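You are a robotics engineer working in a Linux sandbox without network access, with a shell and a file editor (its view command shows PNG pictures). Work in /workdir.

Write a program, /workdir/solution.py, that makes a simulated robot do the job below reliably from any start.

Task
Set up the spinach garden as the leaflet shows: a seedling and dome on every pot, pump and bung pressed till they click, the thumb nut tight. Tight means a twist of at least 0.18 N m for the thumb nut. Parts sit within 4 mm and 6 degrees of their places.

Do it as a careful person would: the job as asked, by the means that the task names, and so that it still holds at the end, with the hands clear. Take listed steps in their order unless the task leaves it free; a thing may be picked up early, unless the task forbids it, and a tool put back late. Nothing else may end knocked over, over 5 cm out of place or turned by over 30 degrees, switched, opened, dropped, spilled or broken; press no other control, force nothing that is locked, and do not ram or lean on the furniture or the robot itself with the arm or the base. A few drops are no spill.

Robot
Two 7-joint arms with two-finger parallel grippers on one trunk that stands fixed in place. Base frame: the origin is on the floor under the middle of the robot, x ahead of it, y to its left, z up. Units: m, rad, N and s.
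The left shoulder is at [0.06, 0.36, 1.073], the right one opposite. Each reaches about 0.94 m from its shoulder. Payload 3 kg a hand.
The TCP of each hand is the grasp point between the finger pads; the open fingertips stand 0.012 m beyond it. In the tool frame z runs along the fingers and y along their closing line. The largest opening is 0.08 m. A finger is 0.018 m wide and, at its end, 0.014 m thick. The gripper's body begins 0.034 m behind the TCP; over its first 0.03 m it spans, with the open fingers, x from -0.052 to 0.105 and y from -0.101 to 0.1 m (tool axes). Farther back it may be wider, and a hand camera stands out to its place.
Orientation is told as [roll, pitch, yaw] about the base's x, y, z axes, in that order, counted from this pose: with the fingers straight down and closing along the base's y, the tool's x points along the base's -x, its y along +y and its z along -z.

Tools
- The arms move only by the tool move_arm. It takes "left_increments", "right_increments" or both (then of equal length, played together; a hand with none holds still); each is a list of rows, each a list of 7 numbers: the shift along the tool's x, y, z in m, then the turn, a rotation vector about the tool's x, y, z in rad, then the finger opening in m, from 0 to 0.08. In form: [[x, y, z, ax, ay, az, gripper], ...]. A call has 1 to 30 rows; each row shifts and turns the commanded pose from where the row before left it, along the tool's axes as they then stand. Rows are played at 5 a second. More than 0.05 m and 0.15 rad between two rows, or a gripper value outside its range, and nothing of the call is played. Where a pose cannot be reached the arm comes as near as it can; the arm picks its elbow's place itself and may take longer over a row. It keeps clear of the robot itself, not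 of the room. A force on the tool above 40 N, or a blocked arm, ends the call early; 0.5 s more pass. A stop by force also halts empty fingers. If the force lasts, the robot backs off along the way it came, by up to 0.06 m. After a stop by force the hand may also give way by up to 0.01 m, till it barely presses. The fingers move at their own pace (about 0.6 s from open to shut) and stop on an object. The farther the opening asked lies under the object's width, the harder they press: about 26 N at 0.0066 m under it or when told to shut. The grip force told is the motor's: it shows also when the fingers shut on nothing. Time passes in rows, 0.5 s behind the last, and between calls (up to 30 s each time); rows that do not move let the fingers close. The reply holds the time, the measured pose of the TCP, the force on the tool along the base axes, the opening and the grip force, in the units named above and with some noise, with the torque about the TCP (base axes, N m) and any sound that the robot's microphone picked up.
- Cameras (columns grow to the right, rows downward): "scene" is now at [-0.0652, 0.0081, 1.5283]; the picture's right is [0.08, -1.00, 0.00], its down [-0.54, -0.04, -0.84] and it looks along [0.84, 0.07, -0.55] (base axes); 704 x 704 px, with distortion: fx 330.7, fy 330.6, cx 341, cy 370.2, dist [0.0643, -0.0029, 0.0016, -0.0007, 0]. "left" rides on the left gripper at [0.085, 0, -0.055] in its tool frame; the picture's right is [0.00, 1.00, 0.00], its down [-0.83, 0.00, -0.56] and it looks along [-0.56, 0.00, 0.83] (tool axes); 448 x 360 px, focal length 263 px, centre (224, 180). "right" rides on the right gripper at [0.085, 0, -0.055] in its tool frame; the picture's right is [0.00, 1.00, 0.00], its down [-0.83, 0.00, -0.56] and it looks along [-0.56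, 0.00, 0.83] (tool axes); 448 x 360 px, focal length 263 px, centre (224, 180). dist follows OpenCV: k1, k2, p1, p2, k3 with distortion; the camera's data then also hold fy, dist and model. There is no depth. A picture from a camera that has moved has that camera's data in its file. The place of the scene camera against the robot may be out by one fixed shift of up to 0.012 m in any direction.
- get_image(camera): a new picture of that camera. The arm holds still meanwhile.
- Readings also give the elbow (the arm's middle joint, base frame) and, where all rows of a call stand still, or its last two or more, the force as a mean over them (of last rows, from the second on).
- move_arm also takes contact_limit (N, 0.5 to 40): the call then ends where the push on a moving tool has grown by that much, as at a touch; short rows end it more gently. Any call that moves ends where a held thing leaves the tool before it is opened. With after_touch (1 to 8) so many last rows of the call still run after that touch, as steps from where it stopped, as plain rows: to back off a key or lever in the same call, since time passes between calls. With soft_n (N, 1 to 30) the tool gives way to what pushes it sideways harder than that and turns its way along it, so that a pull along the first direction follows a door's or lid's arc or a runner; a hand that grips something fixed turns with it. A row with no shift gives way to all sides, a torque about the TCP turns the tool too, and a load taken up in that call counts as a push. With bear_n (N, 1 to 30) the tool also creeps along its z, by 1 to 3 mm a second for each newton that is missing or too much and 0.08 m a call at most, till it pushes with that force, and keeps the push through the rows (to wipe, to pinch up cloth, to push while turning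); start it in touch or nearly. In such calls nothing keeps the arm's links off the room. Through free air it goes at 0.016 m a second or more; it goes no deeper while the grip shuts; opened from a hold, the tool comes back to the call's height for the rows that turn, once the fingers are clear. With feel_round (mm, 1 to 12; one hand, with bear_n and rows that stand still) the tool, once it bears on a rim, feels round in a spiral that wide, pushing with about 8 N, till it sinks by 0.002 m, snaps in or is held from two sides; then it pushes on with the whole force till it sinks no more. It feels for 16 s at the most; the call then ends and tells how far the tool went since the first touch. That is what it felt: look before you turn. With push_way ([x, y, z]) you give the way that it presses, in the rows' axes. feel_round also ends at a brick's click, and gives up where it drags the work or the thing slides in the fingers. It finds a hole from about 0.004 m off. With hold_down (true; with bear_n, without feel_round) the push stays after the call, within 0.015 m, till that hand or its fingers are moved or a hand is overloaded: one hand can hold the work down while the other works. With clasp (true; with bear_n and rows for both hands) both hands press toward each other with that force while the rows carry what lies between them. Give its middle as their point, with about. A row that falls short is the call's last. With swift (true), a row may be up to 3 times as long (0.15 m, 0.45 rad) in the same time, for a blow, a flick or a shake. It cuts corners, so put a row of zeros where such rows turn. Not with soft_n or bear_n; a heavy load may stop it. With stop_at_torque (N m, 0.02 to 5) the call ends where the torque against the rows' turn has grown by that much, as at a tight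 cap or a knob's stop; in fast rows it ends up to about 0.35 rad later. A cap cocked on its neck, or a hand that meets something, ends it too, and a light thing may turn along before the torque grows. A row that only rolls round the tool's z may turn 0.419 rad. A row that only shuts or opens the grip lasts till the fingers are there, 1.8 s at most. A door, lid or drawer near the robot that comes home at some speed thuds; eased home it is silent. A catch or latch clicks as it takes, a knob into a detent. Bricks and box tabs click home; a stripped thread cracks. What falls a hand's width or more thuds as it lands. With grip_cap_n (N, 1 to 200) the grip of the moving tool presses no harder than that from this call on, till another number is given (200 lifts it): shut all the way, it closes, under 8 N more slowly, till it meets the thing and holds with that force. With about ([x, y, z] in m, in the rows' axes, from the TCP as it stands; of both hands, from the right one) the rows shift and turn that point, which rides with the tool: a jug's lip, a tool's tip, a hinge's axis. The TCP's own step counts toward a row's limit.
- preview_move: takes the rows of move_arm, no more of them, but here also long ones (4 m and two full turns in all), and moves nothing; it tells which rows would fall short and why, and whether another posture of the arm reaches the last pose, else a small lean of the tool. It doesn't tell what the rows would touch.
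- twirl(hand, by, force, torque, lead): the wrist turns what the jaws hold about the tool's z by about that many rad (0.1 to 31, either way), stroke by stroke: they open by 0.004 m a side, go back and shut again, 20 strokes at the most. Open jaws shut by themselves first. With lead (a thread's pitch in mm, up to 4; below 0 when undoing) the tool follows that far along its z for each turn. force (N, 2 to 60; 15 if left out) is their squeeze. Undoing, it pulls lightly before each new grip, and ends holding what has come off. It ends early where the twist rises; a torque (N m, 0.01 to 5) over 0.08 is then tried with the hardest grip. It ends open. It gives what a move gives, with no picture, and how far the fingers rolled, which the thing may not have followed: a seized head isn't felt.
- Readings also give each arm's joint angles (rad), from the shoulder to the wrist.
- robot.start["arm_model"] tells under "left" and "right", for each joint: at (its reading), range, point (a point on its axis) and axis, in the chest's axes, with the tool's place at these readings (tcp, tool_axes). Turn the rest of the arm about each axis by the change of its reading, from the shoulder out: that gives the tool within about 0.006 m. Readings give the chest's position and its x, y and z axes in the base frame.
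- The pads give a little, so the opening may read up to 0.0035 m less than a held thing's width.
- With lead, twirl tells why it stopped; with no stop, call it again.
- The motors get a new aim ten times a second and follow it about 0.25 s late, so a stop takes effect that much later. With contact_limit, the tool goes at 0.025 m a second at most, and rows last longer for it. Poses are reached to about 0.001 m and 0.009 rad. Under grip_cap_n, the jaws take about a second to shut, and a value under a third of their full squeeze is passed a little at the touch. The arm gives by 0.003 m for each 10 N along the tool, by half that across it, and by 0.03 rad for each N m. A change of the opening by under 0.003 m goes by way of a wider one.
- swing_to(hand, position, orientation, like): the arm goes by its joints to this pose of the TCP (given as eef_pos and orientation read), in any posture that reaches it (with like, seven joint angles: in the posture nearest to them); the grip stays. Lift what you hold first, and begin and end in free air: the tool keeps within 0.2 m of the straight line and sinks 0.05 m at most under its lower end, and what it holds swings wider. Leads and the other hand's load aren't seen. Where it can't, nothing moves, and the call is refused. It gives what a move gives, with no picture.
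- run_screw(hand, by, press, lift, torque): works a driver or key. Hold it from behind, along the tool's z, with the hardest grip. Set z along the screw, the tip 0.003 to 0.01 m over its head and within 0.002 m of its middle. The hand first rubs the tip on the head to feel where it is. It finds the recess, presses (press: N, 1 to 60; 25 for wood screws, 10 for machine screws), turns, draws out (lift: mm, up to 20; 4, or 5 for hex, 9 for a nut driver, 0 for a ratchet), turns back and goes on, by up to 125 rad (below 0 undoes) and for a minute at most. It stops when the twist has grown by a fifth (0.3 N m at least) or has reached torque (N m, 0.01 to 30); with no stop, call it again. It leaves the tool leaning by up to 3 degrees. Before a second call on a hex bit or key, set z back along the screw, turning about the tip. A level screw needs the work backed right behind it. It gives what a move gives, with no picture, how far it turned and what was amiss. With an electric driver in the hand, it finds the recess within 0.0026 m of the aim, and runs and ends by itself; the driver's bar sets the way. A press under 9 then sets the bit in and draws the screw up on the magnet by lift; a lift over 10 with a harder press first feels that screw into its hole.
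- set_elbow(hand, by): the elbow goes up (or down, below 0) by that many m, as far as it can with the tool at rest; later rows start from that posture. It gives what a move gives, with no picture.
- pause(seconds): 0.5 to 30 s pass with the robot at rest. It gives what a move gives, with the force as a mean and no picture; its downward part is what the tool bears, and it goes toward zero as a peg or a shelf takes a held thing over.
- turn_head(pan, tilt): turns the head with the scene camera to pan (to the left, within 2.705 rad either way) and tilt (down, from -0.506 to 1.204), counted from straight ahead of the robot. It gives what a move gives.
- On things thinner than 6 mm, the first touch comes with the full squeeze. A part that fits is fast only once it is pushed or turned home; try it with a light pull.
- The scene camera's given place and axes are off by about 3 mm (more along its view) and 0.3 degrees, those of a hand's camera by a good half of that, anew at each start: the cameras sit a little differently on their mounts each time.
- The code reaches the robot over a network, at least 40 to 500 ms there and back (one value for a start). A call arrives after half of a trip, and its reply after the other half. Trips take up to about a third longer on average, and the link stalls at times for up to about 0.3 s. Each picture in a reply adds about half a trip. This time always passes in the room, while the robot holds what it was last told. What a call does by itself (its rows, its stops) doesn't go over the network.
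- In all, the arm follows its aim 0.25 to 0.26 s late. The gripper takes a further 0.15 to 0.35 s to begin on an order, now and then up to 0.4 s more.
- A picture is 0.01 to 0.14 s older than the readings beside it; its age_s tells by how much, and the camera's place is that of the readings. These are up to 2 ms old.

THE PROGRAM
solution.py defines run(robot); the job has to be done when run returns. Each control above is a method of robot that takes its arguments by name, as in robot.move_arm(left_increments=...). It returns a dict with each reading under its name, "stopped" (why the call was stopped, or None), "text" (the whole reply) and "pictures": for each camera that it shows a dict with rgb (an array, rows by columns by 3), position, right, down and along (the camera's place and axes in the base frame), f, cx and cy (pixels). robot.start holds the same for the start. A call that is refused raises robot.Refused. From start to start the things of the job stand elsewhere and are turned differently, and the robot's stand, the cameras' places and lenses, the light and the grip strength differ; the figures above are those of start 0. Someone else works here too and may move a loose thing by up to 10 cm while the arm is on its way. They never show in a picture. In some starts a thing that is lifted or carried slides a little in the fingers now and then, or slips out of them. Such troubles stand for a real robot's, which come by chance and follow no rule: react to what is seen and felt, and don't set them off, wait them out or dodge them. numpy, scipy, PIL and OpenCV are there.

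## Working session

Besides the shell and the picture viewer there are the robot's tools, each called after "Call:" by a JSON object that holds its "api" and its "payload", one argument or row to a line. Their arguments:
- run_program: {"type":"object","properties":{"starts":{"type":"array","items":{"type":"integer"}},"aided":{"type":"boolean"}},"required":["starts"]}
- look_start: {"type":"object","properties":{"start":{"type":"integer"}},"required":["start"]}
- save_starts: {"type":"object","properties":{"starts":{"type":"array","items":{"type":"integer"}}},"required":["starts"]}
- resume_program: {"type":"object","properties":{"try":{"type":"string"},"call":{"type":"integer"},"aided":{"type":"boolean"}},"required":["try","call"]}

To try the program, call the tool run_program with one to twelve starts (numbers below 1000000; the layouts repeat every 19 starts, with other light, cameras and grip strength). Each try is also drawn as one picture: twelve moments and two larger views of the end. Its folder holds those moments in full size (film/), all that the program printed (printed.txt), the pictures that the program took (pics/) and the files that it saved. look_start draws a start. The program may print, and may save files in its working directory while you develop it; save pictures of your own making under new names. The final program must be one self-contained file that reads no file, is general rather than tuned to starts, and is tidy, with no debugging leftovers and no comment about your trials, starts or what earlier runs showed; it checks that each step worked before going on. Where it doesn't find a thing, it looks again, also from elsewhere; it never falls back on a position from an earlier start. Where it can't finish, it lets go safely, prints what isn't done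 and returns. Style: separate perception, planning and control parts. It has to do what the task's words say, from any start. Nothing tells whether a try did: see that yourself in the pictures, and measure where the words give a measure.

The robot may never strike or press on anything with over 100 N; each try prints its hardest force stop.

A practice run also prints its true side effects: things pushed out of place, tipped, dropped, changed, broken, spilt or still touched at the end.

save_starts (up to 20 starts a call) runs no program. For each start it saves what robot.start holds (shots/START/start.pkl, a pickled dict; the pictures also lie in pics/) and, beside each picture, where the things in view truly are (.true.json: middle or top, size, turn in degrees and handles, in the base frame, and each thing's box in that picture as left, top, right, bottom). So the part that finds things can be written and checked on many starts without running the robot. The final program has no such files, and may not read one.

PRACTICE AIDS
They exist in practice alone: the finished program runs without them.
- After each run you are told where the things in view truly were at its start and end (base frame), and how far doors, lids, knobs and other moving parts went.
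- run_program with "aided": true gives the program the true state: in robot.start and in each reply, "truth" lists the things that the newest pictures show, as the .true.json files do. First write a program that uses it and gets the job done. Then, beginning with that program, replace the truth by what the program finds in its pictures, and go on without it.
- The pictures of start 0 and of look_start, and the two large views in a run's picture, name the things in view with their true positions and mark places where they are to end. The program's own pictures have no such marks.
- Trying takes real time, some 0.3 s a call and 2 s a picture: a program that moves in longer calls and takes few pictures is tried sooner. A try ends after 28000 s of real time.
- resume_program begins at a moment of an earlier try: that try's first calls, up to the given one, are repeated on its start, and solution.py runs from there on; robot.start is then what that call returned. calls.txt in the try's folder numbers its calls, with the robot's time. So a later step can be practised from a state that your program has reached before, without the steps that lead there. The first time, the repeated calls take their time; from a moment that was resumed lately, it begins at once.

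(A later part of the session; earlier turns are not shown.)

```bash
cd /workdir; cat src/d_planning.py; cat src/e_arm.py
```

```text
# =============================================================================
# Planning
# =============================================================================

SHOULDERS = {"left": np.array([0.06, 0.36, 1.073]), "right": np.array([0.06, -0.36, 1.073])}
UPPER_ARM, FOREARM, FOREARM_KINK = 0.3266, 0.3928, 0.2116
WRIST_DEPTH, WRIST_OFFSET = 0.207, 0.088
EASY_STRETCH, FULL_STRETCH = 0.70, 0.715
TIP = 12 * MM           # from the TCP to the fingertips
FINGER_ROOM = 14 * MM   # by which the fingers open wider than a part
WAY_MARGIN = 12 * MM    # kept under hand and part on their way
MOST_LEAN = 0.8         # of a tool that takes or sets down a fallen part
TOPPLED, UPSIDE_DOWN = 0.7, 2.5     # tilts between which a part lies


class Posture:
    """An arm with its elbow on top and its tool at a pose, or at each of an array of places."""

    def __init__(self, side, tool):
        fingers, base = tool.R[:, 2], tool @ (0, 0, -WRIST_DEPTH) - SHOULDERS[side]
        forearm = base * (1, 1, 0)
        for _ in range(3):
            hinge = unit(np.cross(forearm, fingers))
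            wrist = base - WRIST_OFFSET * np.cross(fingers, hinge)
            stretch, ahead = np.linalg.norm(wrist, axis=-1, keepdims=True), unit(wrist * (1, 1, 0))
            fold = np.arccos(np.minimum((stretch ** 2 + FOREARM ** 2 - UPPER_ARM ** 2) / (2 * stretch * FOREARM), 1))
            slope = np.arcsin(wrist[..., 2:] / stretch) - fold - FOREARM_KINK
            forearm = np.cos(slope) * ahead + np.sin(slope) * (0, 0, 1)
        self.stretch, self.sideways = stretch[..., 0], np.cross((0, 0, 1), ahead)
        self.wrist, self.forearm, self.hinge = wrist + SHOULDERS[side], forearm, hinge
        self.twist = np.arccos(np.clip((self.sideways * hinge).sum(-1), -1, 1))
        self.bend = np.arccos(forearm @ fingers)
        self.roll = wrap(np.arctan2(np.cross(hinge, tool.R[:, 1]) @ fingers, hinge @ tool.R[:, 1]) + 0.8) - 0.8

    def is_sound(self, stretch):
        """Whether the joints are within their ranges, and the wrist far from straight, where it would flip over."""
        return (self.stretch <= stretch) & (self.twist < 1.4) & (self.bend > 0.33) & (-3.45 < self.roll) & (self.roll < 1.95)

    def wrist_points(self):
        fork = self.wrist + 0.08 * self.hinge
        return np.vstack([KNUCKLE + middle for middle in (self.wrist, fork, fork - 0.1 * self.forearm)])


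def can_reach(side, tool):
    """Whether an arm can take a pose, with its hand clear of the wall."""
    return bool(Posture(side, tool).is_sound(FULL_STRETCH) and (tool @ hand_shape(WIDE_OPEN).hull)[:, 1].min() > WALL)


def arm_points(side, tool, opening, spare=0):
    """Points of the hand and the wrist in the frame of a tool at this pose."""
    return np.vstack([hand_points(opening, spare), tool.inverse() @ Posture(side, tool).wrist_points()])


def lean_to_reach(side, point, yaw, least=0.0, most=0.5):
    """The smallest lean ahead with which the arm reaches a point at ease."""
    for lean in np.arange(least, most, 0.025):
        if Posture(side, tool_pose(point, yaw, lean)).stretch <= EASY_STRETCH:
            return float(lean)
    return most


def viewpoint(side, target, distance, yaw=0.0, lean=0.0):
    """Tool pose from which the hand camera has a point in its middle; leaning more if reach asks for it."""
    while True:
        camera = tool_pose((0, 0, 0), yaw, lean) @ CAMERA
        tool = tool_pose(np.asarray(target) - distance * camera.R[:, 2] - camera.p, yaw, lean)
        if yaw != 0 or lean > 0.5 or Posture(side, tool).stretch <= EASY_STRETCH:
            return tool
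        lean += 0.05


class Relief:
    """Heights of the table and of all that stands on it, on a grid."""

    CORNER, CELL, CELLS = np.array([0.3, -0.8]), 2 * MM, np.array([450, 800])

    def __init__(self, things):
        self.exact = np.full(self.CELLS, TABLE)
        for shape, pose in things:
            points = pose @ shape.skin(1.4 * MM if shape.radius < 0.2 else 1.9 * MM)
            np.maximum.at(self.exact, self.cells(points), points[:, 2])
        self.padded = cv2.dilate(self.exact, np.ones((5, 5)))

    def cells(self, points):
        index = np.clip(((points[..., :2] - self.CORNER) / self.CELL).astype(int), 0, self.CELLS - 1)
        return index[..., 0], index[..., 1]

    def depths(self, points, padded=False):
        """How far each point lies under the surface; `padded` makes all things 4 mm wider each side."""
        return (self.padded if padded else self.exact)[self.cells(points)] - points[..., 2]

    def clear_height(self, tool, body):
        """The lowest height at which a tool, with these points in its frame, is clear of everything."""
        return float(self.depths(tool.at_height(0) @ body, padded=True).max())

    def clear_heights(self, axes, body, xs, ys):
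        """That height for a tool with given axes near each node of a grid."""
        points = body @ axes.T
        points = points[np.argsort(points[:, 2])]
        underside = points[np.unique(np.round(points[:, :2] / 0.008) @ (1000, 1), return_index=True)[1]]
        nodes = np.stack(np.meshgrid(xs, ys, [0.0], indexing="ij"), -1)
        return cv2.dilate(self.depths(nodes + underside, padded=True).max(-1), np.ones((3, 3)))

    def crowding(self, side, tool, opening):
        """How much of the hand would meet something at this pose, and how much would come close."""
        points = tool @ arm_points(side, tool, opening)
        return [int((self.depths(points, padded) > 0).sum()) for padded in (False, True)]

    def rest(self, shape, pose, shifts=np.zeros((1, 3))):
        """The level shifts of a part, each with the rise or drop that sets it down on the surface."""
        points = pose @ shape.skin(shape.radius / 12)
        points = points[points[:, 2] <= np.median(points[:, 2])]
        points = points[:: max(1, len(points) // 150)]
        return np.c_[shifts[:, :2], self.depths(points + shifts[:, None] * (1, 1, 0)).max(1)]


def plan_route(side, start, goal, body, load, relief, floor):
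    """Start, two corners and goal of a route that is short and low, and takes the load over clear ground.

    The hand turns between the two corners.
    """
    pitch, turn = 0.01, np.linalg.norm(tool_angles(goal) - tool_angles(start))
    xs = np.arange(0.46, 0.97, pitch)
    ys = np.arange(max(min(start.p[1], goal.p[1]) - 0.1, -0.56), max(start.p[1], goal.p[1]) + 0.1, pitch)
    x, y = np.meshgrid(xs, ys, indexing="ij")
    costs = []
    for share in np.linspace(0, 1, 2 + int(turn / 0.4)):
        axes = turning(start, goal, share)
        heights = np.maximum(relief.clear_heights(axes, body, xs, ys) + WAY_MARGIN, floor)
        cost = heights - floor + 0.03 + 1.0 * (y + (body @ axes[1]).min() < WALL)
        cost += 0.5 * ~Posture(side, Pose(np.dstack([x, y, heights]), axes)).is_sound(EASY_STRETCH + 0.005)
        if len(load) and side == "right":
            outline = load @ axes.T * (1, 1, 0)
            cost += 0.15 * (relief.clear_heights(np.eye(3), outline, xs, ys) > TABLE + 0.03)
            cost += 0.3 * (x + outline[:, 0].mean() < TABLE_FRONT + 0.065)
        costs.append(cost)

    def leg(a, b, cost, least=0.0):
        points = a[..., None, :] + (np.arange(24)[:, None] + 0.5) / 24 * (b - a)[..., None, :]
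        nodes = np.clip(np.round((points - (xs[0], ys[0])) / pitch).astype(int), 0, np.array(cost.shape) - 1)
        length = np.linalg.norm(b - a, axis=-1)
        return cost[nodes[..., 0], nodes[..., 1]].mean(-1) * np.maximum(length, least) + 4e-4 * (length > 0)

    corners = np.vstack([start.p[:2], goal.p[:2], np.dstack([x, y])[2::3, ::3].reshape(-1, 2)])
    total = (leg(corners[0], corners, costs[0])[:, None] + leg(corners, corners[1], costs[-1])
             + leg(corners[:, None], corners, np.max(costs, axis=0), 0.04 * turn))
    return corners[[0, *np.unravel_index(total.argmin(), total.shape), 1]], turn


def plan_way(side, start, goal, opening, load, relief, floor):
    """Tool poses from over the start to over the goal, above `floor` only where the points of hand and load need it."""
    route, turn = plan_route(side, start, goal, np.vstack([hand_points(opening, 8), load]), load, relief, floor)
    poses = [start]
    for index, (a, b) in enumerate(zip(route, route[1:])):
        rows = int(np.ceil(max(np.linalg.norm(b - a) / 0.033, turn / 0.12 * (index == 1))))
        for share in np.linspace(0, 1, 4 * rows + 1)[1:]:
            poses.append(Pose([*(a + share * (b - a)), 0], turning(start, goal, np.clip(index - 1 + share, 0, 1))))
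    needed, cruising, levels = [], [], np.linspace(floor, min(floor, goal.p[2]), 10)
    for pose in poses:
        stretch = Posture(side, Pose([pose.at_height(level).p for level in levels], pose.R)).stretch
        cruising.append(max(levels[stretch < EASY_STRETCH], default=levels[-1]))
        body = np.vstack([arm_points(side, pose.at_height(cruising[-1]), opening, 8), load])
        needed.append(relief.clear_height(pose, body) + WAY_MARGIN)
    heights = np.maximum(ndimage.maximum_filter1d(needed, 9), cruising)[::4]
    heights = ndimage.grey_closing(np.r_[[start.p[2]] * 3, heights, [goal.p[2]] * 3], 3)[3:-3]
    heights = np.maximum(heights, np.minimum(np.maximum.accumulate(heights), goal.p[2]))
    return [pose.at_height(height) for pose, height in zip(poses[::4], heights)]


ANY_TURN = sorted(np.arange(-15, 17) * np.pi / 16, key=abs)
QUARTER_TURNS, HALF_TURNS, NO_TURN = [0.0, -QUARTER, QUARTER, np.pi], [0.0, np.pi], [0.0]


class Handling:
    """How a kind of part is held and set in. Lengths are given in mm.

    point: where the TCP goes, in the part's frame; width: the part's width there;
    yaw, lean: of the tool against the part; top: height that open fingers must clear;
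    entry: how far over its seat the part first meets the rim of its place;
    hover: how far over its seat it is carried; play: how far off it may be and still go in;
    grips, seats: the turns of the part after which it can be held, and set in, the same way;
    squeeze: the most that the fingers may press on it, in N;
    waists: heights at which it can be held when it has fallen over;
    wobble: the tilt from which it rights itself, in rad; 0 if it does not stand by itself.
    """

    def __init__(self, side, point, width, yaw, lean, top, entry, hover, play,
                 grips=ANY_TURN, seats=ANY_TURN, squeeze=200, waists=(), wobble=0.0):
        self.side, self.yaw, self.lean, self.squeeze, self.wobble = side, yaw, lean, squeeze, wobble
        self.point, self.width, self.top = np.array(point) * MM, width * MM, top * MM
        self.entry, self.hover, self.play = entry * MM, hover * MM, play * MM
        self.grips, self.seats, self.waists = grips, seats, np.array(waists) * MM
        self.opening = self.width + FINGER_ROOM


HANDLING = {
    PUMP: Handling("right", (0, 0, 43.5), 9.8, 0, 0, 44, 8, 85, 1.2, seats=HALF_TURNS, waists=[25, 15], wobble=0.5),
    DECK: Handling("left", (*DECK_HANDLE, 22), 11.4, -QUARTER, 0, 28, 10, 30, 0.8, HALF_TURNS, NO_TURN, wobble=1),
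    STICK: Handling("right", (0, 0, 64.5), 18.4, 0, 0.15, 63, 50.5, 80, 0.9, waists=[65, 57, 25]),
    BUNG: Handling("right", (0, 0, 22), 33.4, 0, 0, 19, 8, 30, 0.9, waists=[22, 14], wobble=0.55),
    POT: Handling("right", (0, 0, 49.3), 34.4, QUARTER, 0, 45, 32, 58, 2.0, waists=[52, 48, 19, 12], wobble=0.3),
    SEEDLING: Handling("right", (0, 0, 55.5), 24, QUARTER, 0, 70, 42, 62, 2.0, squeeze=12, waists=[46, 30, 14], wobble=0.12),
    DOME: Handling("right", (0, 0, 40), 44.2, QUARTER, 0, 50, 10, 48, 1.2, squeeze=10, waists=[38, 24, 12], wobble=0.4),
    POST: Handling("right", (0, 0, 174), 17.5, 0, 0.3, 205, 50, 95, 0.9, QUARTER_TURNS, QUARTER_TURNS,
                   waists=[168, 130, 95, 50, 15]),
    LAMP: Handling("left", (46, 0, 16), 32.1, 0, 0.1, 18, 16.5, 45, 1.2, NO_TURN, NO_TURN, wobble=1),
    NUT: Handling("right", (0, 0, 17), 28.8, 0, 0, 16, 11, 45, 1.0, waists=[17, 10], wobble=0.55),
}

# Heights of the seats in the tank's frame, in mm.
PUMP_SEAT, DECK_SEAT, POST_SEAT = 8, LEDGE_HEIGHT, 26
BUNG_SEAT, STICK_SEAT, POT_SEAT = DECK_TOP - 7.8, DECK_TOP - 50.5, DECK_TOP - 32.2
SEEDLING_SEAT, DOME_SEAT, LAMP_SEAT = POT_SEAT + 3, POT_SEAT + 35.1, POST_SEAT + 175.4
NUT_SEAT = LAMP_SEAT + 18


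class Step:
    """One part of the leaflet: its shape, which one of its kind, and its seat in the tank's frame."""

    def __init__(self, shape, place, height, number=0):
        self.shape, self.number, self.handling = shape, number, HANDLING[shape]
        self.seat = upright(place[0] * MM, place[1] * MM, height * MM)
        self.girth = self.handling.width if shape in (DECK, LAMP) else np.ptp(shape.hull[:, 1])
        self.name = shape.name + (f" {number + 1}" if len(TRAY_PLACES.get(shape, ())) > 1 else "")


def leaflet_steps():
    steps = [Step(PUMP, CRADLE, PUMP_SEAT), Step(DECK, (0, 0), DECK_SEAT),
             Step(STICK, STICK_HOLE, STICK_SEAT), Step(BUNG, BUNG_HOLE, BUNG_SEAT)]
    for shape, height in ((POT, POT_SEAT), (SEEDLING, SEEDLING_SEAT), (DOME, DOME_SEAT)):
        steps += [Step(shape, hole, height, number) for number, hole in enumerate(POT_HOLES)]
    return steps + [Step(POST, SOCKET, POST_SEAT), Step(LAMP, (SOCKET[0] - LAMP_HOLE[0], 0), LAMP_SEAT),
                    Step(NUT, SOCKET, NUT_SEAT)]


class Layout:
    """Where everything is thought to be: loose parts in the base frame, fitted ones on their seats."""

    def __init__(self, steps, tank, tray, deck):
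        self.tank, self.tray, self.mat = tank, tray, deck
        self.loose = {step: self.home(step) for step in steps}
        self.fitted = []

    def home(self, step):
        """Where the kit has a part laid out."""
        if step.shape is DECK:
            return self.mat
        if step.shape is LAMP:
            return (self.mat @ upright(0.152)).at_height(TABLE + LAMP_LEVEL)
        return self.tray @ upright(*np.array(TRAY_PLACES[step.shape][step.number]) * MM)

    def has(self, shape):
        return any(step.shape is shape for step in self.fitted)

    def tank_shape(self):
        return GARDEN if self.has(DECK) else TANK

    def parts(self, *but):
        """Shapes and poses of the loose parts, and of those fitted to the tank with its deck."""
        placed = {**self.loose, **{step: self.tank @ step.seat for step in self.fitted if step.shape is not DECK}}
        return [(step.shape, pose) for step, pose in placed.items() if step not in but]

    def things(self, *but):
        return self.parts(*but) + [(self.tank_shape(), self.tank), (BARE_TRAY, self.tray)]

    def relief(self, *but, others=()):
        leaves = [(LEAVES, pose) for shape, pose in self.parts(*but) if shape is SEEDLING]
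        return Relief([*self.things(*but), *leaves, (MAT, self.mat), *others])

    def spare_places(self, step):
        """Level places where a part might be set down: on the tray, the nearest to its own first, and on the table."""
        on_tray = [self.tray @ upright(x * MM, y * MM) for x in (10, 135, 203) for y in TRAY_COLUMNS]
< truncated lines 273-313 >
...ep in self.fitted if step.shape not in (PUMP, DECK)}
        return list(tops.values())

    def review_poses(self):
        """Poses of the right hand from which its camera sees the whole garden."""
        high = 0.08 * self.has(POST)
        return [tool_pose(self.tank @ (x, y, z + high), yaw, lean) for x, y, z, yaw, lean in (
            (-0.05, 0, 0.22, 0.0, 0.3), (0.02, -0.12, 0.26, QUARTER, 0.0), (-0.05, 0.08, 0.2, 0.0, 0.2))]

    def parking(self, side):
        """Where a hand waits, clear of the other one; from there the right camera sees the tank."""
        if side == "left":
            return tool_pose((self.mat.p[0] - 0.05, self.mat.p[1] + 0.06, TABLE + 0.25))
        return tool_pose(self.work_place().p + (0.03, -0.27, 0.29), QUARTER)


class Grasp:
    """A tool pose, the point of the part that it holds, the part's width there, and the opening that goes round it."""

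    def __init__(self, tool, point, width, room=FINGER_ROOM):
        self.tool, self.point, self.width, self.opening = tool, point, width, width + room

    def is_like(self, other, turn=0.3):
        return turn_between(self.tool, other.tool) < turn and apart(self.tool, other.tool) < 0.012


def awkwardness(side, tool, opening, relief):
    """What speaks against a tool pose, the weightiest first: the arm cannot take it, things in the way, things close by."""
    return [False, *relief.crowding(side, tool, opening)] if can_reach(side, tool) else [True, 0, 0]


def least_awkward(costs):
    """Index of the best choice; the first and natural one may have things close by."""
    return 0 if not any(costs[0][:-1]) else costs.index(min(costs))


def slant_of(grip):
    """The lean that has to be taken from a tool to have its part upright."""
    return float(np.arctan2(grip.R[0, 2], -grip.R[2, 2]))


def is_endwise(grip):
    return abs(grip.R[1, 2]) > 0.7


def standing_grasps(how, part):
    point, slant = part @ how.point, part.R @ rotation(z=-part.yaw)
    for room, turn in itertools.product((FINGER_ROOM, FINGER_ROOM / 2), how.grips):
        yaw = wrap(part.yaw + how.yaw + turn)
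        lean = lean_to_reach(how.side, point, yaw, how.lean, 0.45) if abs(yaw) < 0.8 else 0.0
        yield Grasp(Pose(point, slant @ tool_pose(point, yaw, lean).R), how.point, how.width, room)


def fallen_grasps(step, part, relief):
    """Grasps of a toppled part: across it, first those that come most from its top end, so that it can be stood up;
    then end to end."""
    how, shape, skin = step.handling, step.shape, step.shape.skin(1.4 * MM)
    toward, lies = np.arctan2(part.R[1, 2], part.R[0, 2]), part.tilt < UPSIDE_DOWN
    yaws = (toward, toward + np.pi) if lies else ANY_TURN[::2]
    tools = [tool_pose((0, 0, 0), yaw, lean) for yaw in yaws for lean in (-MOST_LEAN, -0.6, -0.3, 0.0, 0.25, 0.45)]
    tools.sort(key=lambda tool: round(tool.R[:, 2] @ part.R[:, 2], 2))
    holds = [(tool.R, z, np.abs(skin[:, 2] - min(z, how.top - 3 * MM)) < 1.5 * MM) for tool in tools for z in how.waists]
    if lies and shape not in (SEEDLING, POST):
        holds += [(rotation(z=QUARTER) @ tool.R, shape.middle[2], slice(None)) for tool in tools]
    for room, (axes, z, between) in itertools.product((FINGER_ROOM, FINGER_ROOM / 2), holds):
        point = np.array([0, 0, z])
        tool, waist = Pose(part @ point, axes), (skin[between] - point) @ part.R.T
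        width, flank = np.ptp(waist @ axes[:, 1]) + 0.5 * MM, 0 if shape.is_round else np.abs(waist[:, 2]).max()
        rise = relief.depths(tool @ hand_points(width + room)).max() + 1.5 * MM
        tool = tool.moved(z=np.clip(rise, 0, flank + 6.5 * MM))
        if not hand_shape(round(width + 2 * MM, 3)).fills(tool.inverse() @ part @ skin[::3], 0).any():
            yield Grasp(tool, point, width, room)


def plan_grasp(step, part, relief, failed=(), planned=None):
    """A grasp of a part from a side that is free, and unlike those that failed; None if it is out of reach.

    One that was planned before is kept unless another is much better.
    """
    how, choices, costs = step.handling, [], []
    for grasp in standing_grasps(how, part) if part.tilt < TOPPLED else fallen_grasps(step, part, relief):
        beyond, blocked, close = awkwardness(how.side, grasp.tool, grasp.opening, relief)
        weight = 0.5 if planned and grasp.is_like(planned, 0.1) else 1
        choices.append(grasp)
        costs.append([beyond, sum(map(grasp.is_like, failed)), int(weight * blocked), int(weight * close)])
        if not any(costs[-1]):
            break
    return choices[least_awkward(costs)] if costs and not min(costs)[0] else None


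def plan_clearing(step, layout, failed):
    """A place for the tank where it is less in the way of taking a part; None if moving it would not help."""
    def obstruction(one):
        relief = one.relief(step)
        grasp = plan_grasp(step, one.loose[step], relief, failed)
        return relief.crowding(step.handling.side, grasp.tool, grasp.opening)[0] if grasp else np.inf

    now = obstruction(layout) if step.handling.side == "right" else 0
    return next((other.tank for other in layout.roomier() if now and obstruction(other) < now / 2), None)


def headroom(step, part):
    """How far the open fingers must rise from their grasp to be clear of a part."""
    return step.handling.top + TIP - step.handling.point[2] + 0.03 * np.sin(part.tilt)


def squared_grip(how, point, tool, part):
    """The part's pose in the tool frame once the pads have squared it and centred this point of it."""
    grip = tool.inverse() @ part
    if is_endwise(grip):
        across = np.sign(grip.R[1, 2]) * grip.R[:, 2]
    elif how.grips is ANY_TURN:
        across = (0, 1, 0) - grip.R[1, 2] * grip.R[:, 2]
    else:
        across = max((grip.R @ rotation(z=how.yaw + turn) @ (0, 1, 0) for turn in how.grips), key=lambda axis: axis[1])
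    R = rotation(*np.cross(across, (0, 1, 0))) @ grip.R
    return Pose((grip @ point) * (1, 0, 1) - R @ point, R)


def plan_seating(how, seat, grip, opening, relief):
    """A seat's pose, turned so that the hand that holds the part has room and reach; and whether it has."""
    choices = sorted((seat @ upright(yaw=turn) for turn in how.seats),
                     key=lambda place: abs(heading(place @ grip.inverse()) - how.yaw))
    costs = [awkwardness(how.side, choice @ grip.inverse(), opening, relief) for choice in choices]
    best = least_awkward(costs)
    return choices[best], not any(costs[best][:2]) and -grip.R[2, 2] > np.cos(MOST_LEAN + 0.05)


def ways_to_rest(step, grasp, grip):
    """Standing, lying, tipped over, or as it was taken: for each way the tool's lean that has its part so,
    and the leans from which the part would settle into it."""
    how, slant = step.handling, slant_of(grip)
    lying = np.copysign(lying_tilt(step.shape), slant) - slant
    ways = [(-slant, how.wobble)] * (how.wobble > 0) + [(lying, 0.3), (lying, 0.8)]
    for settled, wobble in ways * (not is_endwise(grip)) + [(-tool_angles(grasp.tool)[1], 0)]:
        leans = dict.fromkeys(settled - np.clip(settled, -play, play) for play in np.linspace(0, wobble, 4))
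        yield settled, [lean for lean in leans if abs(lean) < MOST_LEAN + 0.05]


def plan_setting_down(step, grasp, grip, layout, failed=()):
    """Where a held part can be set down so that it gets a better grip from there: the layout that has room for it,
    and its pose as it touches down and once it has settled."""
    how, shape = step.handling, step.shape
    if how.side == "left":
        return layout, layout.home(step), layout.home(step)

    def on(spot, yaw, lean):
        R = tool_pose((0, 0, 0), yaw, lean).R @ grip.R
        return Pose(spot.p - R @ shape.middle, R).at_height(spot.p[2] - (shape.hull @ R[2]).min())

    def is_free(hold):
        return hold is not None and not any(awkwardness(how.side, hold.tool, hold.opening + 2 * MM, relief)[:2])

    choices = [(one, one.relief(step)) for one in [layout, *layout.roomier(step)]]
    yaws = sorted(np.arange(-4, 9) * np.pi / 8, key=lambda yaw: abs(yaw - QUARTER))
    for settled, leans in ways_to_rest(step, grasp, grip):
        for (one, relief), lean, spot, yaw in itertools.product(choices, leans, layout.spare_places(step), yaws):
            place, rest = on(spot, yaw, lean), on(spot, yaw, settled)
            letting_go = Grasp(place @ grip.inverse(), None, max(step.girth, grasp.width))
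            if (relief.depths(rest @ shape.hull, padded=True).max() < MM and is_free(letting_go)
                    and not any(map(letting_go.is_like, failed))):
                lies = TOPPLED < rest.tilt < UPSIDE_DOWN
                if is_free(next(fallen_grasps(step, rest, relief), None) if lies else plan_grasp(step, rest, relief)):
                    return one, place, rest
    raise Trouble("there is no room to set it down")


def next_offset(misses, play):
    """Where a hole most likely is, from where it was thought to be, given the offsets at which it was missed."""
    steps = np.arange(-12, 13) * play / 3
    grid = np.array([(x, y) for x in steps for y in steps])
    chance = (1 + (grid ** 2).sum(1) / (1.5 * play) ** 2) ** -2.0
    for miss in misses:
        chance[np.linalg.norm(grid - miss, axis=1) < play] *= 0.1
    within = np.linalg.norm(grid[:, None] - grid, axis=2) < 0.8 * play
    return grid[np.argmax(within @ chance)]
# =============================================================================
# Control: one arm
# =============================================================================

ELBOW_PLAY = 0.08   # by which an elbow may stand beside the plane of shoulder and wrist


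def rows_between(start, goal, opening, step):
    """Rows of move_arm for a straight way from one tool pose to another."""
    shift, turn = goal.p - start.p, rotation_vector(start.R.T @ goal.R)
    count = int(max(1, np.ceil(np.linalg.norm(shift) / step), np.ceil(np.linalg.norm(turn) / 0.14)))
    return [[*map(float, (start.R @ rotation(*(turn * k / count))).T @ shift / count),
             *map(float, turn / count), float(opening)] for k in range(count)]


class Arm:
    """An arm with its gripper and its hand camera.

    Rows count from the commanded pose, round which the joints stick and slip. So that pose is
    kept as `aim`, and only drawn a little toward each reading.
    """

    def __init__(self, robot, side):
        self.robot, self.side = robot, side
        self.opening = WIDE_OPEN
        self.mount = Pose()
        self.clicked = False
        self.held_width = None
        self.note(robot.start)
        self.aim = self.pose

    def note(self, reply):
        def read(name):
            return reply[f"{self.side}_{name}"]

        self.pose = Pose(read("eef_pos"), Rotation.from_euler("xyz", read("orientation")).as_matrix() @ FINGERS_DOWN)
        self.width, self.twist = read("gripper_width"), -float(self.pose.R[:, 2] @ read("moment"))
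        self.elbow, self.stopped = np.array(read("elbow")), reply.get("stopped")
        for sound in re.findall("snap|click|pop", str(reply.get("heard"))):
            self.clicked = sound != "pop"

    def play(self, rows, trim=0.0, **options):
        """Plays rows till one is stopped; `trim` is how far the aim is then drawn toward the reading."""
        for first in range(0, len(rows), 30):
            batch = rows[first:first + 30]
            self.note(self.robot.move_arm(**{f"{self.side}_increments": batch}, **options))
            for row in batch:
                self.aim = self.aim @ Pose(row[:3], rotation(*row[3:6]))
            if self.stopped or np.linalg.norm(self.pose.p - self.aim.p) > 0.008:
                self.aim = self.pose
            if self.held_width and (self.width < 0.25 * self.held_width or "left the" in str(self.stopped)):
                self.held_width = None
                raise Trouble("it slipped out of the fingers")
            if self.stopped:
                return
        error = np.r_[self.pose.p - self.aim.p, rotation_vector(self.pose.R @ self.aim.R.T)]
        self.aim = self.aim.nudged(trim * error, Pose(self.aim.p))

    def still(self, count):
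        return [[0.0] * 6 + [float(self.opening)]] * count

    def move(self, *goals, opening=None, step=0.04, rest=0):
        """Goes through free air by way of the given poses."""
        if opening is not None:
            self.opening = opening
        at, rows = self.aim, []
        for goal in goals:
            at, rows = goal, rows + rows_between(at, goal, self.opening, step)
        self.play(rows + self.still(rest), trim=0.12)
        if self.stopped or np.linalg.norm(self.pose.p - goals[-1].p) > 0.008:
            raise Trouble(f"the {self.side} arm did not get where it was sent ({self.stopped or 'out of reach'})")

    def follow(self, way, opening=None):
        """Goes along a way, bringing the elbow back on top where a change of the tool's lean has swung it aside."""
        leg = []
        for pose in way:
            leg.append(pose)
            if pose is way[-1] or pose.R[:, 2] @ self.aim.R[:, 2] < 0.88:
                self.move(*leg, opening=opening, rest=2 * (pose is way[-1]))
                leg = []
                if abs((self.elbow - SHOULDERS[self.side]) @ Posture(self.side, self.pose).sideways) > ELBOW_PLAY:
                    self.note(self.robot.set_elbow(hand=self.side, by=0.1))

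    def rise(self, height, step=0.02):
        self.move(self.aim.at_height(height), step=step)

    def descend(self, *legs, limit=3.0):
        """Goes straight down leg by leg, each a height and a row length; True if it touched something."""
        at, rows = self.aim, []
        for height, step in legs:
            if height < at.p[2]:
                rows += rows_between(at, at.at_height(height), self.opening, step)
                at = at.at_height(height)
        self.stopped = None
        self.play(rows, trim=0.3, contact_limit=limit)
        if self.stopped:
            self.aim = at.at_height(self.pose.p[2])
        return bool(self.stopped)

    def roll(self, angle, step, lead=0.0, **options):
        """Turns clockwise about the fingers' axis, following a thread of this pitch."""
        count = int(np.ceil(abs(angle) / step))
        row = [0.0, 0.0, float(lead * angle / count / (2 * np.pi)), 0.0, 0.0, float(angle / count), float(self.opening)]
        self.play([row] * count + self.still(2), **options)

    def set_fingers(self, opening, squeeze=200):
        self.opening, self.held_width = opening, None
        self.play(self.still(1), grip_cap_n=squeeze)

    def grasp(self, width, squeeze=200):
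        """Shuts the fingers on a thing of this width."""
        self.set_fingers(0.0, squeeze)
        if not -5 * MM < self.width - width < 2.5 * MM:
            raise Trouble("the fingers did not close on it")
        self.held_width = self.width

    def look(self):
        return View(self.robot.get_image(camera=self.side)["pictures"][self.side], self.width, self.mount)
```

```bash
cd /workdir; sed -n 268,316p src/d_planning.py; cat src/c_perception.py
```

```text
        return Relief([*self.things(*but), *leaves, (MAT, self.mat), *others])

    def spare_places(self, step):
        """Level places where a part might be set down: on the tray, the nearest to its own first, and on the table."""
        on_tray = [self.tray @ upright(x * MM, y * MM) for x in (10, 135, 203) for y in TRAY_COLUMNS]
        on_table = [self.work_place() @ upright(x, y) for x in (-0.01, 0.02, 0.18) for y in (0.0, -0.04, 0.04)]
        return sorted(on_tray, key=lambda place: apart(place, self.home(step))) + on_table

    def work_place(self):
        """Where the tank is worked on: square, between tray and mat, and within reach of both hands."""
        tray_edge, mat_edge = (self.tray @ (0.03, 0.137, 0))[1], (self.mat @ (-0.05, -0.135, 0))[1]
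        y = min((tray_edge + mat_edge) / 2, tray_edge + 0.150)
        return upright(self.tray.p[0] + 0.03, y, TABLE, (self.tray.yaw + self.mat.yaw) / 4)

    def tank_is_astray(self):
        place = self.work_place()
        return apart(self.tank, place) > 0.04 or abs(self.tank.yaw - place.yaw) > 0.35

    def with_tank(self, place):
        other = copy.copy(self)
        other.tank = place
        return other

    def can_slide_tank(self, place, *but):
        """Whether the tank gets to a place without meeting a loose part or taking one along."""
        points = np.vstack([self.tray.p] + [pose @ step.shape.hull for step, pose in self.loose.items() if step not in but])
        return not any(TANK_BULK.fills(Pose(p, self.tank.R).inverse() @ points, 2 * MM).any()
                       for p in np.linspace(self.tank.p, place.p, 12))

    def roomier(self, *but):
        """Layouts in which the tank has been slid out of the way, ahead or nearer."""
        places = [self.work_place() @ upright(x) for x in (0.19, -0.06)]
        return [self.with_tank(place) for place in places if apart(place, self.tank) > 0.03 and self.can_slide_tank(place, *but)]

    def tank_hold(self, goal):
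        """Where the left TCP enters and where it bears to slide the tank to a place, in the tank's frame;
        and the least lean of the tool, which must not change while it holds the deck's handle."""
        if self.has(DECK):
            handle = MM * np.array([*DECK_HANDLE, DECK_TOP + 20])
            return handle, handle, max(lean_to_reach("left", tank @ handle, tank.yaw) for tank in (self.tank, goal))
        entry, bearing = (-100, -83) if goal.p[0] > self.tank.p[0] else (-40, -54)
        return MM * np.array([entry, 0, 68]), MM * np.array([bearing, 0, 68]), 0.0

    def uppermost(self):
        """The fitted parts on the deck that have nothing on them yet, and the lamp."""
        tops = {tuple(step.seat.p[:2]): step for step in self.fitted if step.shape not in (PUMP, DECK)}
        return list(tops.values())

    def review_poses(self):
# =============================================================================
# Perception
# =============================================================================

# The hand camera in the tool frame: its axes are the picture's right, down and along.
CAMERA = Pose([0.085, 0, -0.0558], np.array([[0, -0.8269, -0.5624], [1, 0, 0], [0, -0.5624, 0.8269]]))
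# Dark outline of one finger pad in the tool frame, with the fingers wide open.
PAD_OUTLINE = MM * np.array([
    (9, 38.66, 9.05), (9, 49.62, 9.03), (9, 49.21, -5.46), (-9, 48.27, -5.77), (-9, 40.39, -5.58), (-9, 40.22, 0.97)])
WIDE_OPEN = 0.08

# How loosely a fit may move a pose: shifts along, and turns about, x, y and z.
ON_LEVEL = np.array([0.02, 0.02, 1e-6, 1e-6, 1e-6, 0.1])
ANY_WAY = np.array([0.01, 0.01, 0.01, 0.1, 0.1, 0.1])
IN_PADS = np.array([0.004, 0.001, 0.004, 0.02, 0.1, 0.05])
FINGERS_PLAY = np.array([0.0002, 0.0005, 0.0002, 0.005, 0.002, 0.005])
SLIDING = np.array([0.0007, 0.0005, 0.002, 0.005, 0.03, 0.005])
ON_TENON = np.array([0.005, 0.005, 0.0003, 0.03, 0.03, 0.05])
SURE = 0.55     # share of an outline that has to match for a thing to count as seen

COLOURS = {
    "black": lambda r, g, b, level: max(r, g, b) < 0.62 * level,
    "pale": lambda r, g, b, level: r + g + b > 1.7 * level and b > 0.45 * max(r, g),
    "green": lambda r, g, b, level: g > 0.95 * r and g > 1.6 * b,
    "blue": lambda r, g, b, level: b > 1.25 * r,
    "red": lambda r, g, b, level: r > 1.9 * g,
    "brown": lambda r, g, b, level: r > 1.08 * g and g < 0.8 * level,
}


def covered(points, eye, covers):
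    """Which points lie behind one of the covers, each a shape and its pose."""
    hidden = np.zeros(len(points), bool)
    sight = unit(points - eye)
    for shape, pose in covers:
        near = ~hidden & (np.linalg.norm(np.cross(sight, pose @ shape.middle - eye), axis=1) < shape.radius)
        if near.any():
            back = pose.inverse()
            hidden[near] = shape.hides(back @ points[near], back @ eye)
    return hidden


class View:
    """One picture of a hand camera, with the camera's place in the base frame."""

    BINS = 8

    def __init__(self, picture, opening, mount):
        left, _, right = np.linalg.svd(np.array([picture[axis] for axis in ("right", "down", "along")]).T)
        told = Pose(picture["position"], left @ right)
        self.tool = told @ CAMERA.inverse()
        self.camera = told @ mount
        self.focal = float(picture["f"])
        self.centre = np.array([picture["cx"], picture["cy"]]) - 0.5
        self.rgb = np.asarray(picture["rgb"])
        self.image = cv2.GaussianBlur(self.rgb.astype(np.float32), (0, 0), 0.7)
        self.size = np.array(self.image.shape[1::-1])
        self.level = float(np.median(self.image[..., 1]))
        self.clear = self.mask_fingers(opening)
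        self.responses = None

    def project(self, points):
        local = (points - self.camera.p) @ self.camera.R
        return local[..., :2] / np.maximum(local[..., 2:], 0.005) * self.focal + self.centre

    def mask_fingers(self, opening):
        clear = np.zeros(self.image.shape[:2], np.uint8)
        clear[3:-3, 3:-3] = 1
        pad = [(y, z) for y in (-2, 15.5) for z in (-7, 10.5)]
        shank = [(6, -5), (15.5, -5), (18, -35), (32, -35)]
        for side in (-1, 1):
            for section in (pad, shank):
                corners = [(x * MM, side * (opening / 2 + y * MM), z * MM) for x in (-10, 10) for y, z in section]
                pixels = np.round(self.project(self.tool @ corners)).astype(np.int32)
                cv2.fillConvexPoly(clear, cv2.convexHull(pixels), 0)
        return clear

    def shows(self, pixels):
        column, row = np.moveaxis(np.clip(np.round(pixels), 0, self.size - 1).astype(int), -1, 0)
        return self.clear[row, column] > 0

    def edge_pixels(self, points, directions):
        """Pixels of edge points, and the edges' normals in the picture."""
        pixels = self.project(points)
        along = self.project(points + 0.1 * MM * directions) - pixels
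        along /= np.linalg.norm(along, axis=1, keepdims=True) + 1e-12
        return pixels, np.c_[-along[:, 1], along[:, 0]]

    def nearest_edges(self, pixels, normals, reach):
        """For each pixel: how far along its normal an edge lies, and how plain it is (0 to 1)."""
        if len(pixels) == 0:
            return np.zeros(0), np.zeros(0)
        steps = np.arange(-reach - 1, reach + 1.01, 0.5)
        along = np.c_[-normals[:, 1], normals[:, 0]]
        profile = 0
        for side in (-1, 0, 1):
            grid = (pixels[:, None] + normals[:, None] * steps[:, None] + side * along[:, None]).astype(np.float32)
            profile = profile + cv2.remap(self.image, grid[..., 0], grid[..., 1], cv2.INTER_LINEAR,
                                          borderMode=cv2.BORDER_REPLICATE) / 3
        slope = np.linalg.norm(profile[:, 2:] - profile[:, :-2], axis=2)
        steps, inner = steps[1:-1], slope[:, 1:-1]
        peaks = (inner >= slope[:, 2:]) & (inner >= slope[:, :-2])
        merit = np.where(peaks, np.sqrt(inner) * np.exp(-(steps[1:-1] / reach) ** 2), 0)
        rows, best = np.arange(len(pixels)), merit.argmax(1) + 1
        before, peak, after = (slope[rows, best + shift] for shift in (-1, 0, 1))
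        offsets = steps[best] + np.clip(0.25 * (before - after) / np.minimum(before - 2 * peak + after, -1e-6), -1, 1)
        contrast = peak / (profile[rows, best + 1].mean(1) + 25)
        return offsets, np.where(merit.max(1) > 0, np.clip((contrast - 0.02) / 0.05, 0, 1), 0)

    @classmethod
    def bins_of(cls, normals):
        return np.round(np.arctan2(normals[:, 1], normals[:, 0]) * cls.BINS / np.pi).astype(int) % cls.BINS

    def edge_responses(self):
        """For each of some normal directions: how plain an edge runs near each pixel."""
        if self.responses is None:
            gx, gy = (cv2.Sobel(self.image, cv2.CV_32F, *order, scale=1 / 8) for order in ((1, 0), (0, 1)))
            scale = self.image.mean(2) + 25
            angles = np.arange(self.BINS) * np.pi / self.BINS
            slopes = [np.linalg.norm(np.cos(a) * gx + np.sin(a) * gy, axis=2) / scale for a in angles]
            self.responses = []
            for index, slope in enumerate(slopes):
                plain = np.clip((slope - 2 * slopes[index - self.BINS // 2] - 0.01) / 0.06, 0, 1)
                spread = cv2.GaussianBlur(cv2.dilate(plain, np.ones((3, 3))), (0, 0), 1.2)
                self.responses.append(np.where(self.clear, spread, 0.25))
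            self.responses = np.array(self.responses, np.float32)
        return self.responses

    def uncovered(self, points, covers):
        """Which points lie in the picture, behind neither the fingers nor one of the covering shapes."""
        seen = self.shows(self.project(points))
        seen[seen] = ~covered(points[seen], self.camera.p, covers)
        return seen

    def has_colour(self, shape, pose, covers=()):
        """Whether the shape's colour shows where the pose puts it."""
        if shape.colour is None:
            return True
        spots = pose @ shape.spots
        pixels = np.round(self.project(spots[self.uncovered(spots, covers)])).astype(int)
        if len(pixels) == 0:
            return False
        return bool(COLOURS[shape.colour](*np.median(self.image[pixels[:, 1], pixels[:, 0]], axis=0), self.level))


class Sighting:
    """A fitted pose, the share of its outline that the picture bears out, and the share that is in view.

    Its merit is low as well where only the edges of one direction match, as on any straight thing.
    """

    def __init__(self, pose, match=0.0, in_view=0.0, crosswise=1.0):
        self.pose, self.match, self.in_view = pose, match, in_view
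        self.merit = match * min(1.0, 0.4 + in_view) * min(1.0, 0.5 + crosswise)


def robust_step(slopes, offsets, weights, leeway, drift, reach):
    """Least-squares step that brings model edges onto picture edges, held back by the leeway."""
    step = np.zeros(len(leeway))
    for _ in range(5):
        trust = weights / (1 + ((offsets - slopes @ step) / (0.3 * reach)) ** 2)
        normal = slopes.T @ (slopes * trust[:, None]) + np.diag(leeway ** -2.0)
        step = np.linalg.solve(normal, slopes.T @ (trust * offsets) - drift / leeway ** 2)
    return step


def visible_outline(view, shape, pose, covers=()):
    """Edge points and directions of a shape in the base frame, and the share of them in view."""
    points, directions = shape.outline(pose.inverse() @ view.camera.p)
    points, directions = pose @ points, directions @ pose.R.T
    seen = view.uncovered(points, covers)
    return points[seen], directions[seen], float(seen.mean()) if len(seen) else 0.0


def edge_equations(view, shape, pose, covers, axes, reach):
    """For each edge point in view: how it moves with the pose, how far its edge is, how plain; and the share in view."""
    points, directions, in_view = visible_outline(view, shape, pose, covers)
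    if len(points) < 12:
        return np.zeros((0, 6)), np.zeros(0), np.zeros(0), in_view
    pixels, normals = view.edge_pixels(points, directions)
    motions = [np.tile(axis, (len(points), 1)) for axis in axes.R.T] + [np.cross(axis, points - axes.p) for axis in axes.R.T]
    slopes = np.array([((view.project(points + 1e-6 * m) - pixels) * normals).sum(1) / 1e-6 for m in motions]).T
    if shape.is_round:
        spin = axes.R.T @ pose.R[:, 2]
        slopes[:, 3:] -= np.outer(slopes[:, 3:] @ spin, spin)
    return slopes, *view.nearest_edges(pixels, normals, reach), in_view


def fit(view, shape, pose, leeway=ON_LEVEL, frame=None, covers=(), reaches=(5, 3, 2, 1.5), also=()):
    """Refines a pose on the edges in a view, and `also` in others; `covers` are shapes that may stand in front."""
    frame = frame or Pose(pose.p)
    start, drift = pose, np.zeros(6)
    for reach in reaches:
        *columns, in_view = zip(*[edge_equations(one, shape, pose, covers, frame @ Pose(drift[:3]), reach) for one in (view, *also)])
        slopes, offsets, weights = (np.concatenate(column) for column in columns)
        if len(offsets) == 0:
            return Sighting(pose)
        step = robust_step(slopes, offsets, weights, leeway, drift, reach)
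        drift = drift + step
        pose = start.nudged(drift, frame)
    found = np.minimum(2 * weights, 1) * (np.abs(offsets - slopes @ step) < 0.9)
    lengthwise = np.abs(slopes[:, :3] @ frame.R.T @ pose.R[:, 2]) < 0.15 * np.linalg.norm(slopes[:, :3], axis=1)
    return Sighting(pose, float(found.mean()), max(in_view), float(found[~lengthwise].sum() / max(1, (~lengthwise).sum())))


def fit_fallen(views, shape, pose, covers):
    """A pose refined on some views: in the attitude given, or in another if that fits much better."""
    level = fit(views[0], shape, pose, covers=covers, also=views[1:])
    if len(views) == 1:
        return level
    free = fit(views[0], shape, pose, ANY_WAY, covers=covers, reaches=(8, 5, 3, 2, 2, 1.5), also=views[1:])
    lowest = [(sighting.pose @ shape.hull)[:, 2].min() for sighting in (free, level)]
    sunk = lowest[0] < min(lowest[1], TABLE + TRAY_LEVEL) - 3 * MM
    return free if free.match > level.match + 0.12 and not sunk else level


def outline_scores(view, shape, pose, shifts, covers=()):
    """How well the picture's edges agree with the shape at each of some shifts of its pose."""
    points, directions = shape.outline(pose.inverse() @ view.camera.p)
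    points, directions = pose @ points, directions @ pose.R.T
    seen = ~covered(points, view.camera.p, covers)
    points, directions = points[seen], directions[seen]
    if len(points) == 0:
        return np.zeros(len(shifts))
    stride = max(1, len(points) // 120)
    points, directions = points[::stride], directions[::stride]
    bins = View.bins_of(view.edge_pixels(points, directions)[1])
    local, steps = (np.float32(v @ view.camera.R).T for v in (points - view.camera.p, shifts))
    scale = np.float32(view.focal) / np.maximum(local[2] + steps[2][:, None], np.float32(0.005))
    column, row = (np.clip((local[k] + steps[k][:, None]) * scale + np.float32(view.centre[k] + 0.5),
                           0, int(view.size[k]) - 1).astype(np.int32) for k in (0, 1))
    return view.edge_responses()[bins, row, column].mean(1)


def search(view, shape, guess, radius, turn=0.0, covers=(), ground=None, keep=4):
    """Sightings of a shape within a radius and a turn of a guess, the best first.

    They have the guess's tilt, and its height unless a ground is given for them to rest on.
    """
    pitch = 2.5 * np.linalg.norm(guess @ shape.middle - view.camera.p) / view.focal
    extent = np.abs((shape.hull @ guess.R.T)[:, :2]).max()
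    count = int(turn * extent / pitch / 1.5)
    tiles = int(np.ceil(radius / max(0.045 if ground else 0.03, extent)))
    half = radius / tiles
    offsets = np.linspace(-half, half, 2 * int(np.ceil(half / pitch)) + 1)
    middles = (2 * np.arange(tiles) + 1 - tiles) * half
    level_shifts = np.array([(x, y, 0) for x in offsets for y in offsets])
    hits = []
    for x, y in itertools.product(middles, middles):
        for yaw in np.linspace(-turn, turn, 2 * count + 1) if count else [0.0]:
            pose = Pose(guess.p + (x, y, 0), rotation(z=yaw) @ guess.R)
            shifts = ground.rest(shape, pose, level_shifts) if ground else level_shifts
            scores = outline_scores(view, shape, pose, shifts, () if ground else covers)
            hits += [(scores[i], pose.moved(*shifts[i])) for i in np.argsort(-scores)[:12]]
    marks = shape.hull[:: len(shape.hull) // 8]
    tried, found = [], []
    for _, pose in sorted(hits, key=lambda hit: -hit[0]):
        pixels = view.project(pose @ marks)
        if all(np.linalg.norm(pixels - other, axis=1).max() > 6 for other in tried) and view.has_colour(shape, pose, covers):
            tried.append(pixels)
            found.append(fit(view, shape, pose, covers=covers))
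            if len(found) == keep:
                break
    return sorted(found, key=lambda sighting: -sighting.merit)


def is_vacant(shape, pose, things):
    """Whether no other part of its kind is known to be where a part is seen."""
    return all(np.linalg.norm(pose @ shape.middle - other @ shape.middle) > 20 * MM for kind, other in things if kind is shape)


def lying_tilt(shape):
    return QUARTER - {POT: 0.27, STICK: 0.09}.get(shape, 0)


def attitudes(shape, rare):
    """The ways in which a dropped part may come to rest, each with how far it may be turned: upright or on its
    side, or else the rare ones: propped up on something, or upside down."""
    if shape in (DECK, LAMP):
        slants = [(x, 0) for x in (-0.33, -0.15, 0.15, 0.33)] + [(0, y) for y in (-0.45, -0.2, 0.2, 0.45)]
        return [(rotation(x, y), 0.4) for x, y in slants] if rare else [(rotation(), 0.9)]
    if rare:
        tilts = (0.2, 0.45, 0.9, 1.15, 1.35, 1.8) if shape is POST else (0.45, 1.0, 2.0)
        return [(rotation(y=np.pi), 0)] * (shape in STANDS_ON_ITS_HEAD) + [(rotation(y=tilt), np.pi) for tilt in tilts]
    sides = [rotation(y=lying_tilt(shape))] + [rotation(x=QUARTER)] * (shape is PUMP)
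    return [(rotation(), 0 if shape.is_round else QUARTER)] + [(side, np.pi) for side in sides]


def locate(view, shape, guess, covers=(), plain=0.8):
    """Sighting of a thing that is where it was thought to be, or very near."""
    found = [fit(view, shape, guess, covers=covers)]
    if found[0].match < plain:
        found += search(view, shape, guess, 0.007, 0.0 if shape.is_round else 0.04, covers)
    return max(found, key=lambda sighting: sighting.merit)


def locate_astray(view, overviews, shape, guess, covers):
    """Sighting from close by of a part that may have fallen; where it is not plain, the overviews help."""
    guesses = [guess]
    if shape in STANDS_ON_ITS_HEAD and np.sin(guess.tilt) < 0.3:
        guesses.append(guess @ Pose(2 * shape.middle, rotation(y=np.pi)))
    near = max((locate(view, shape, pose, covers) for pose in guesses), key=lambda sighting: sighting.match)
    joint = fit_fallen([view, *overviews], shape, near.pose, covers)
    return near if near.match > joint.match + 0.15 * (near.match < 0.8) or near.match < 0.35 else joint


class Imprint:
    """The edges of a part as the hand camera saw them when it was grasped; they move only if the part slides."""

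    def __init__(self, view, shape, grip, covers=()):
        pose = fit(view, shape, view.tool @ grip, IN_PADS, view.tool, covers).pose
        points, directions, _ = visible_outline(view, shape, pose, covers)
        pixels, normals = view.edge_pixels(points, directions)
        offsets, weights = view.nearest_edges(pixels, normals, 2)
        telling = (weights > 0.7) & (np.abs(normals[:, 1]) > 0.5)
        self.pixels, self.normals = (pixels + offsets[:, None] * normals)[telling], normals[telling]

    def holds(self, view):
        """Whether those edges are still there, give or take the fingers' sideways play."""
        if len(self.pixels) < 4:
            return False
        shares = []
        for play in (0, -1, 1):
            offsets, weights = view.nearest_edges(self.pixels + (play, 0), self.normals, 2)
            shares.append(np.mean((np.abs(offsets) < 1) & (weights > 0.2)))
        print("    rest", round(max(shares), 2), len(self.pixels))  # DEV
        return max(shares) > 0.66


def slid_grip(view, shape, grip, least):
    """The pose in the tool frame of a part that has slid down or swung in the fingers; None if it shows no such change."""
    held = view.tool @ grip
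    shifts = np.array([(0, 0, -z) for z in np.arange(-3, 35 if shape is POST else 14, 0.6) * MM])
    hits = []
    for swing in np.arange(-0.3, 0.301, 0.01 if shape.radius > 0.06 else 0.03):
        pose = held.nudged(np.array([0, 0, 0, 0, swing, 0]), view.tool)
        scores = outline_scores(view, shape, pose, shifts)
        hits.append((scores.max(), pose.moved(*shifts[scores.argmax()])))
    found = [fit(view, shape, pose, SLIDING, view.tool, reaches=(3, 2, 1.5)) for _, pose in sorted(hits, key=lambda hit: -hit[0])[:6]]
    best, unmoved = max(found, key=lambda sighting: sighting.merit), fit(view, shape, held, FINGERS_PLAY, view.tool, reaches=(2, 1.5))
    print("    slid", np.round((best.pose.p - held.p) * 1000, 1), round(turn_between(best.pose, held), 3), round(best.merit, 2), round(unmoved.merit, 2))  # DEV
    moved = np.linalg.norm(best.pose.p - held.p) > 2 * MM or turn_between(best.pose, held) > 0.05
    return view.tool.inverse() @ best.pose if moved and best.merit > max(least, unmoved.merit + 0.15) else None


def mount_from_fingers(picture, opening):
    """How a hand camera sits on its mount, from where its wide open finger pads show; None if unclear."""
    edges = [line_samples(*(np.array(ends) + [0, (opening - WIDE_OPEN) / 2, 0]) * [1, side, 1], spacing=0.6 * MM, most=14)
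             for side in (-1, 1) for ends in zip(PAD_OUTLINE, PAD_OUTLINE[1:])]
    view = View(picture, opening, Pose())
    told = view.camera
    points = view.tool @ np.vstack([edge[0][2:-2] for edge in edges])
    directions = np.vstack([edge[1][2:-2] for edge in edges]) @ view.tool.R.T
    normals = view.edge_pixels(points, directions)[1]

    def pixels_at(drift):
        view.camera = told @ Pose(drift[:3], rotation(*drift[3:]))
        return view.project(points)

    def darkness(drift):
        pixels = pixels_at(drift)
        inward = normals * np.sign((points - view.tool.p) @ view.tool.R[:, 1])[:, None]
        sides = [np.clip(pixels + 2 * way * inward, 0, view.size - 1).astype(int) for way in (-1, 1)]
        outer, inner = (view.image[side[:, 1], side[:, 0]].sum(1) + 30 for side in sides)
        return np.minimum(np.log(outer / inner), 0.6).mean()

    across, along = np.arange(-5, 5.1) * MM, np.arange(-7, 7.1) * MM
    drift = max((np.array([x, y, z, 0, 0, 0]) for x in across for y in across for z in along), key=darkness)
    leeway = np.array([0.003, 0.003, 0.003, 0.0005, 0.0005, 0.002])
    for reach in (3, 2, 1.5):
        pixels = pixels_at(drift)
        offsets, weights = view.nearest_edges(pixels, normals, reach)
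        slopes = np.array([((pixels_at(drift + 1e-6 * e) - pixels) * normals).sum(1) / 1e-6 for e in np.eye(6)]).T
        step = robust_step(slopes, offsets, weights, leeway, drift, reach)
        drift = drift + step
    if np.mean((weights > 0.5) & (np.abs(offsets - slopes @ step) < 0.7)) < 0.7:
        return None
    return Pose(drift[:3], rotation(*drift[3:]))
```

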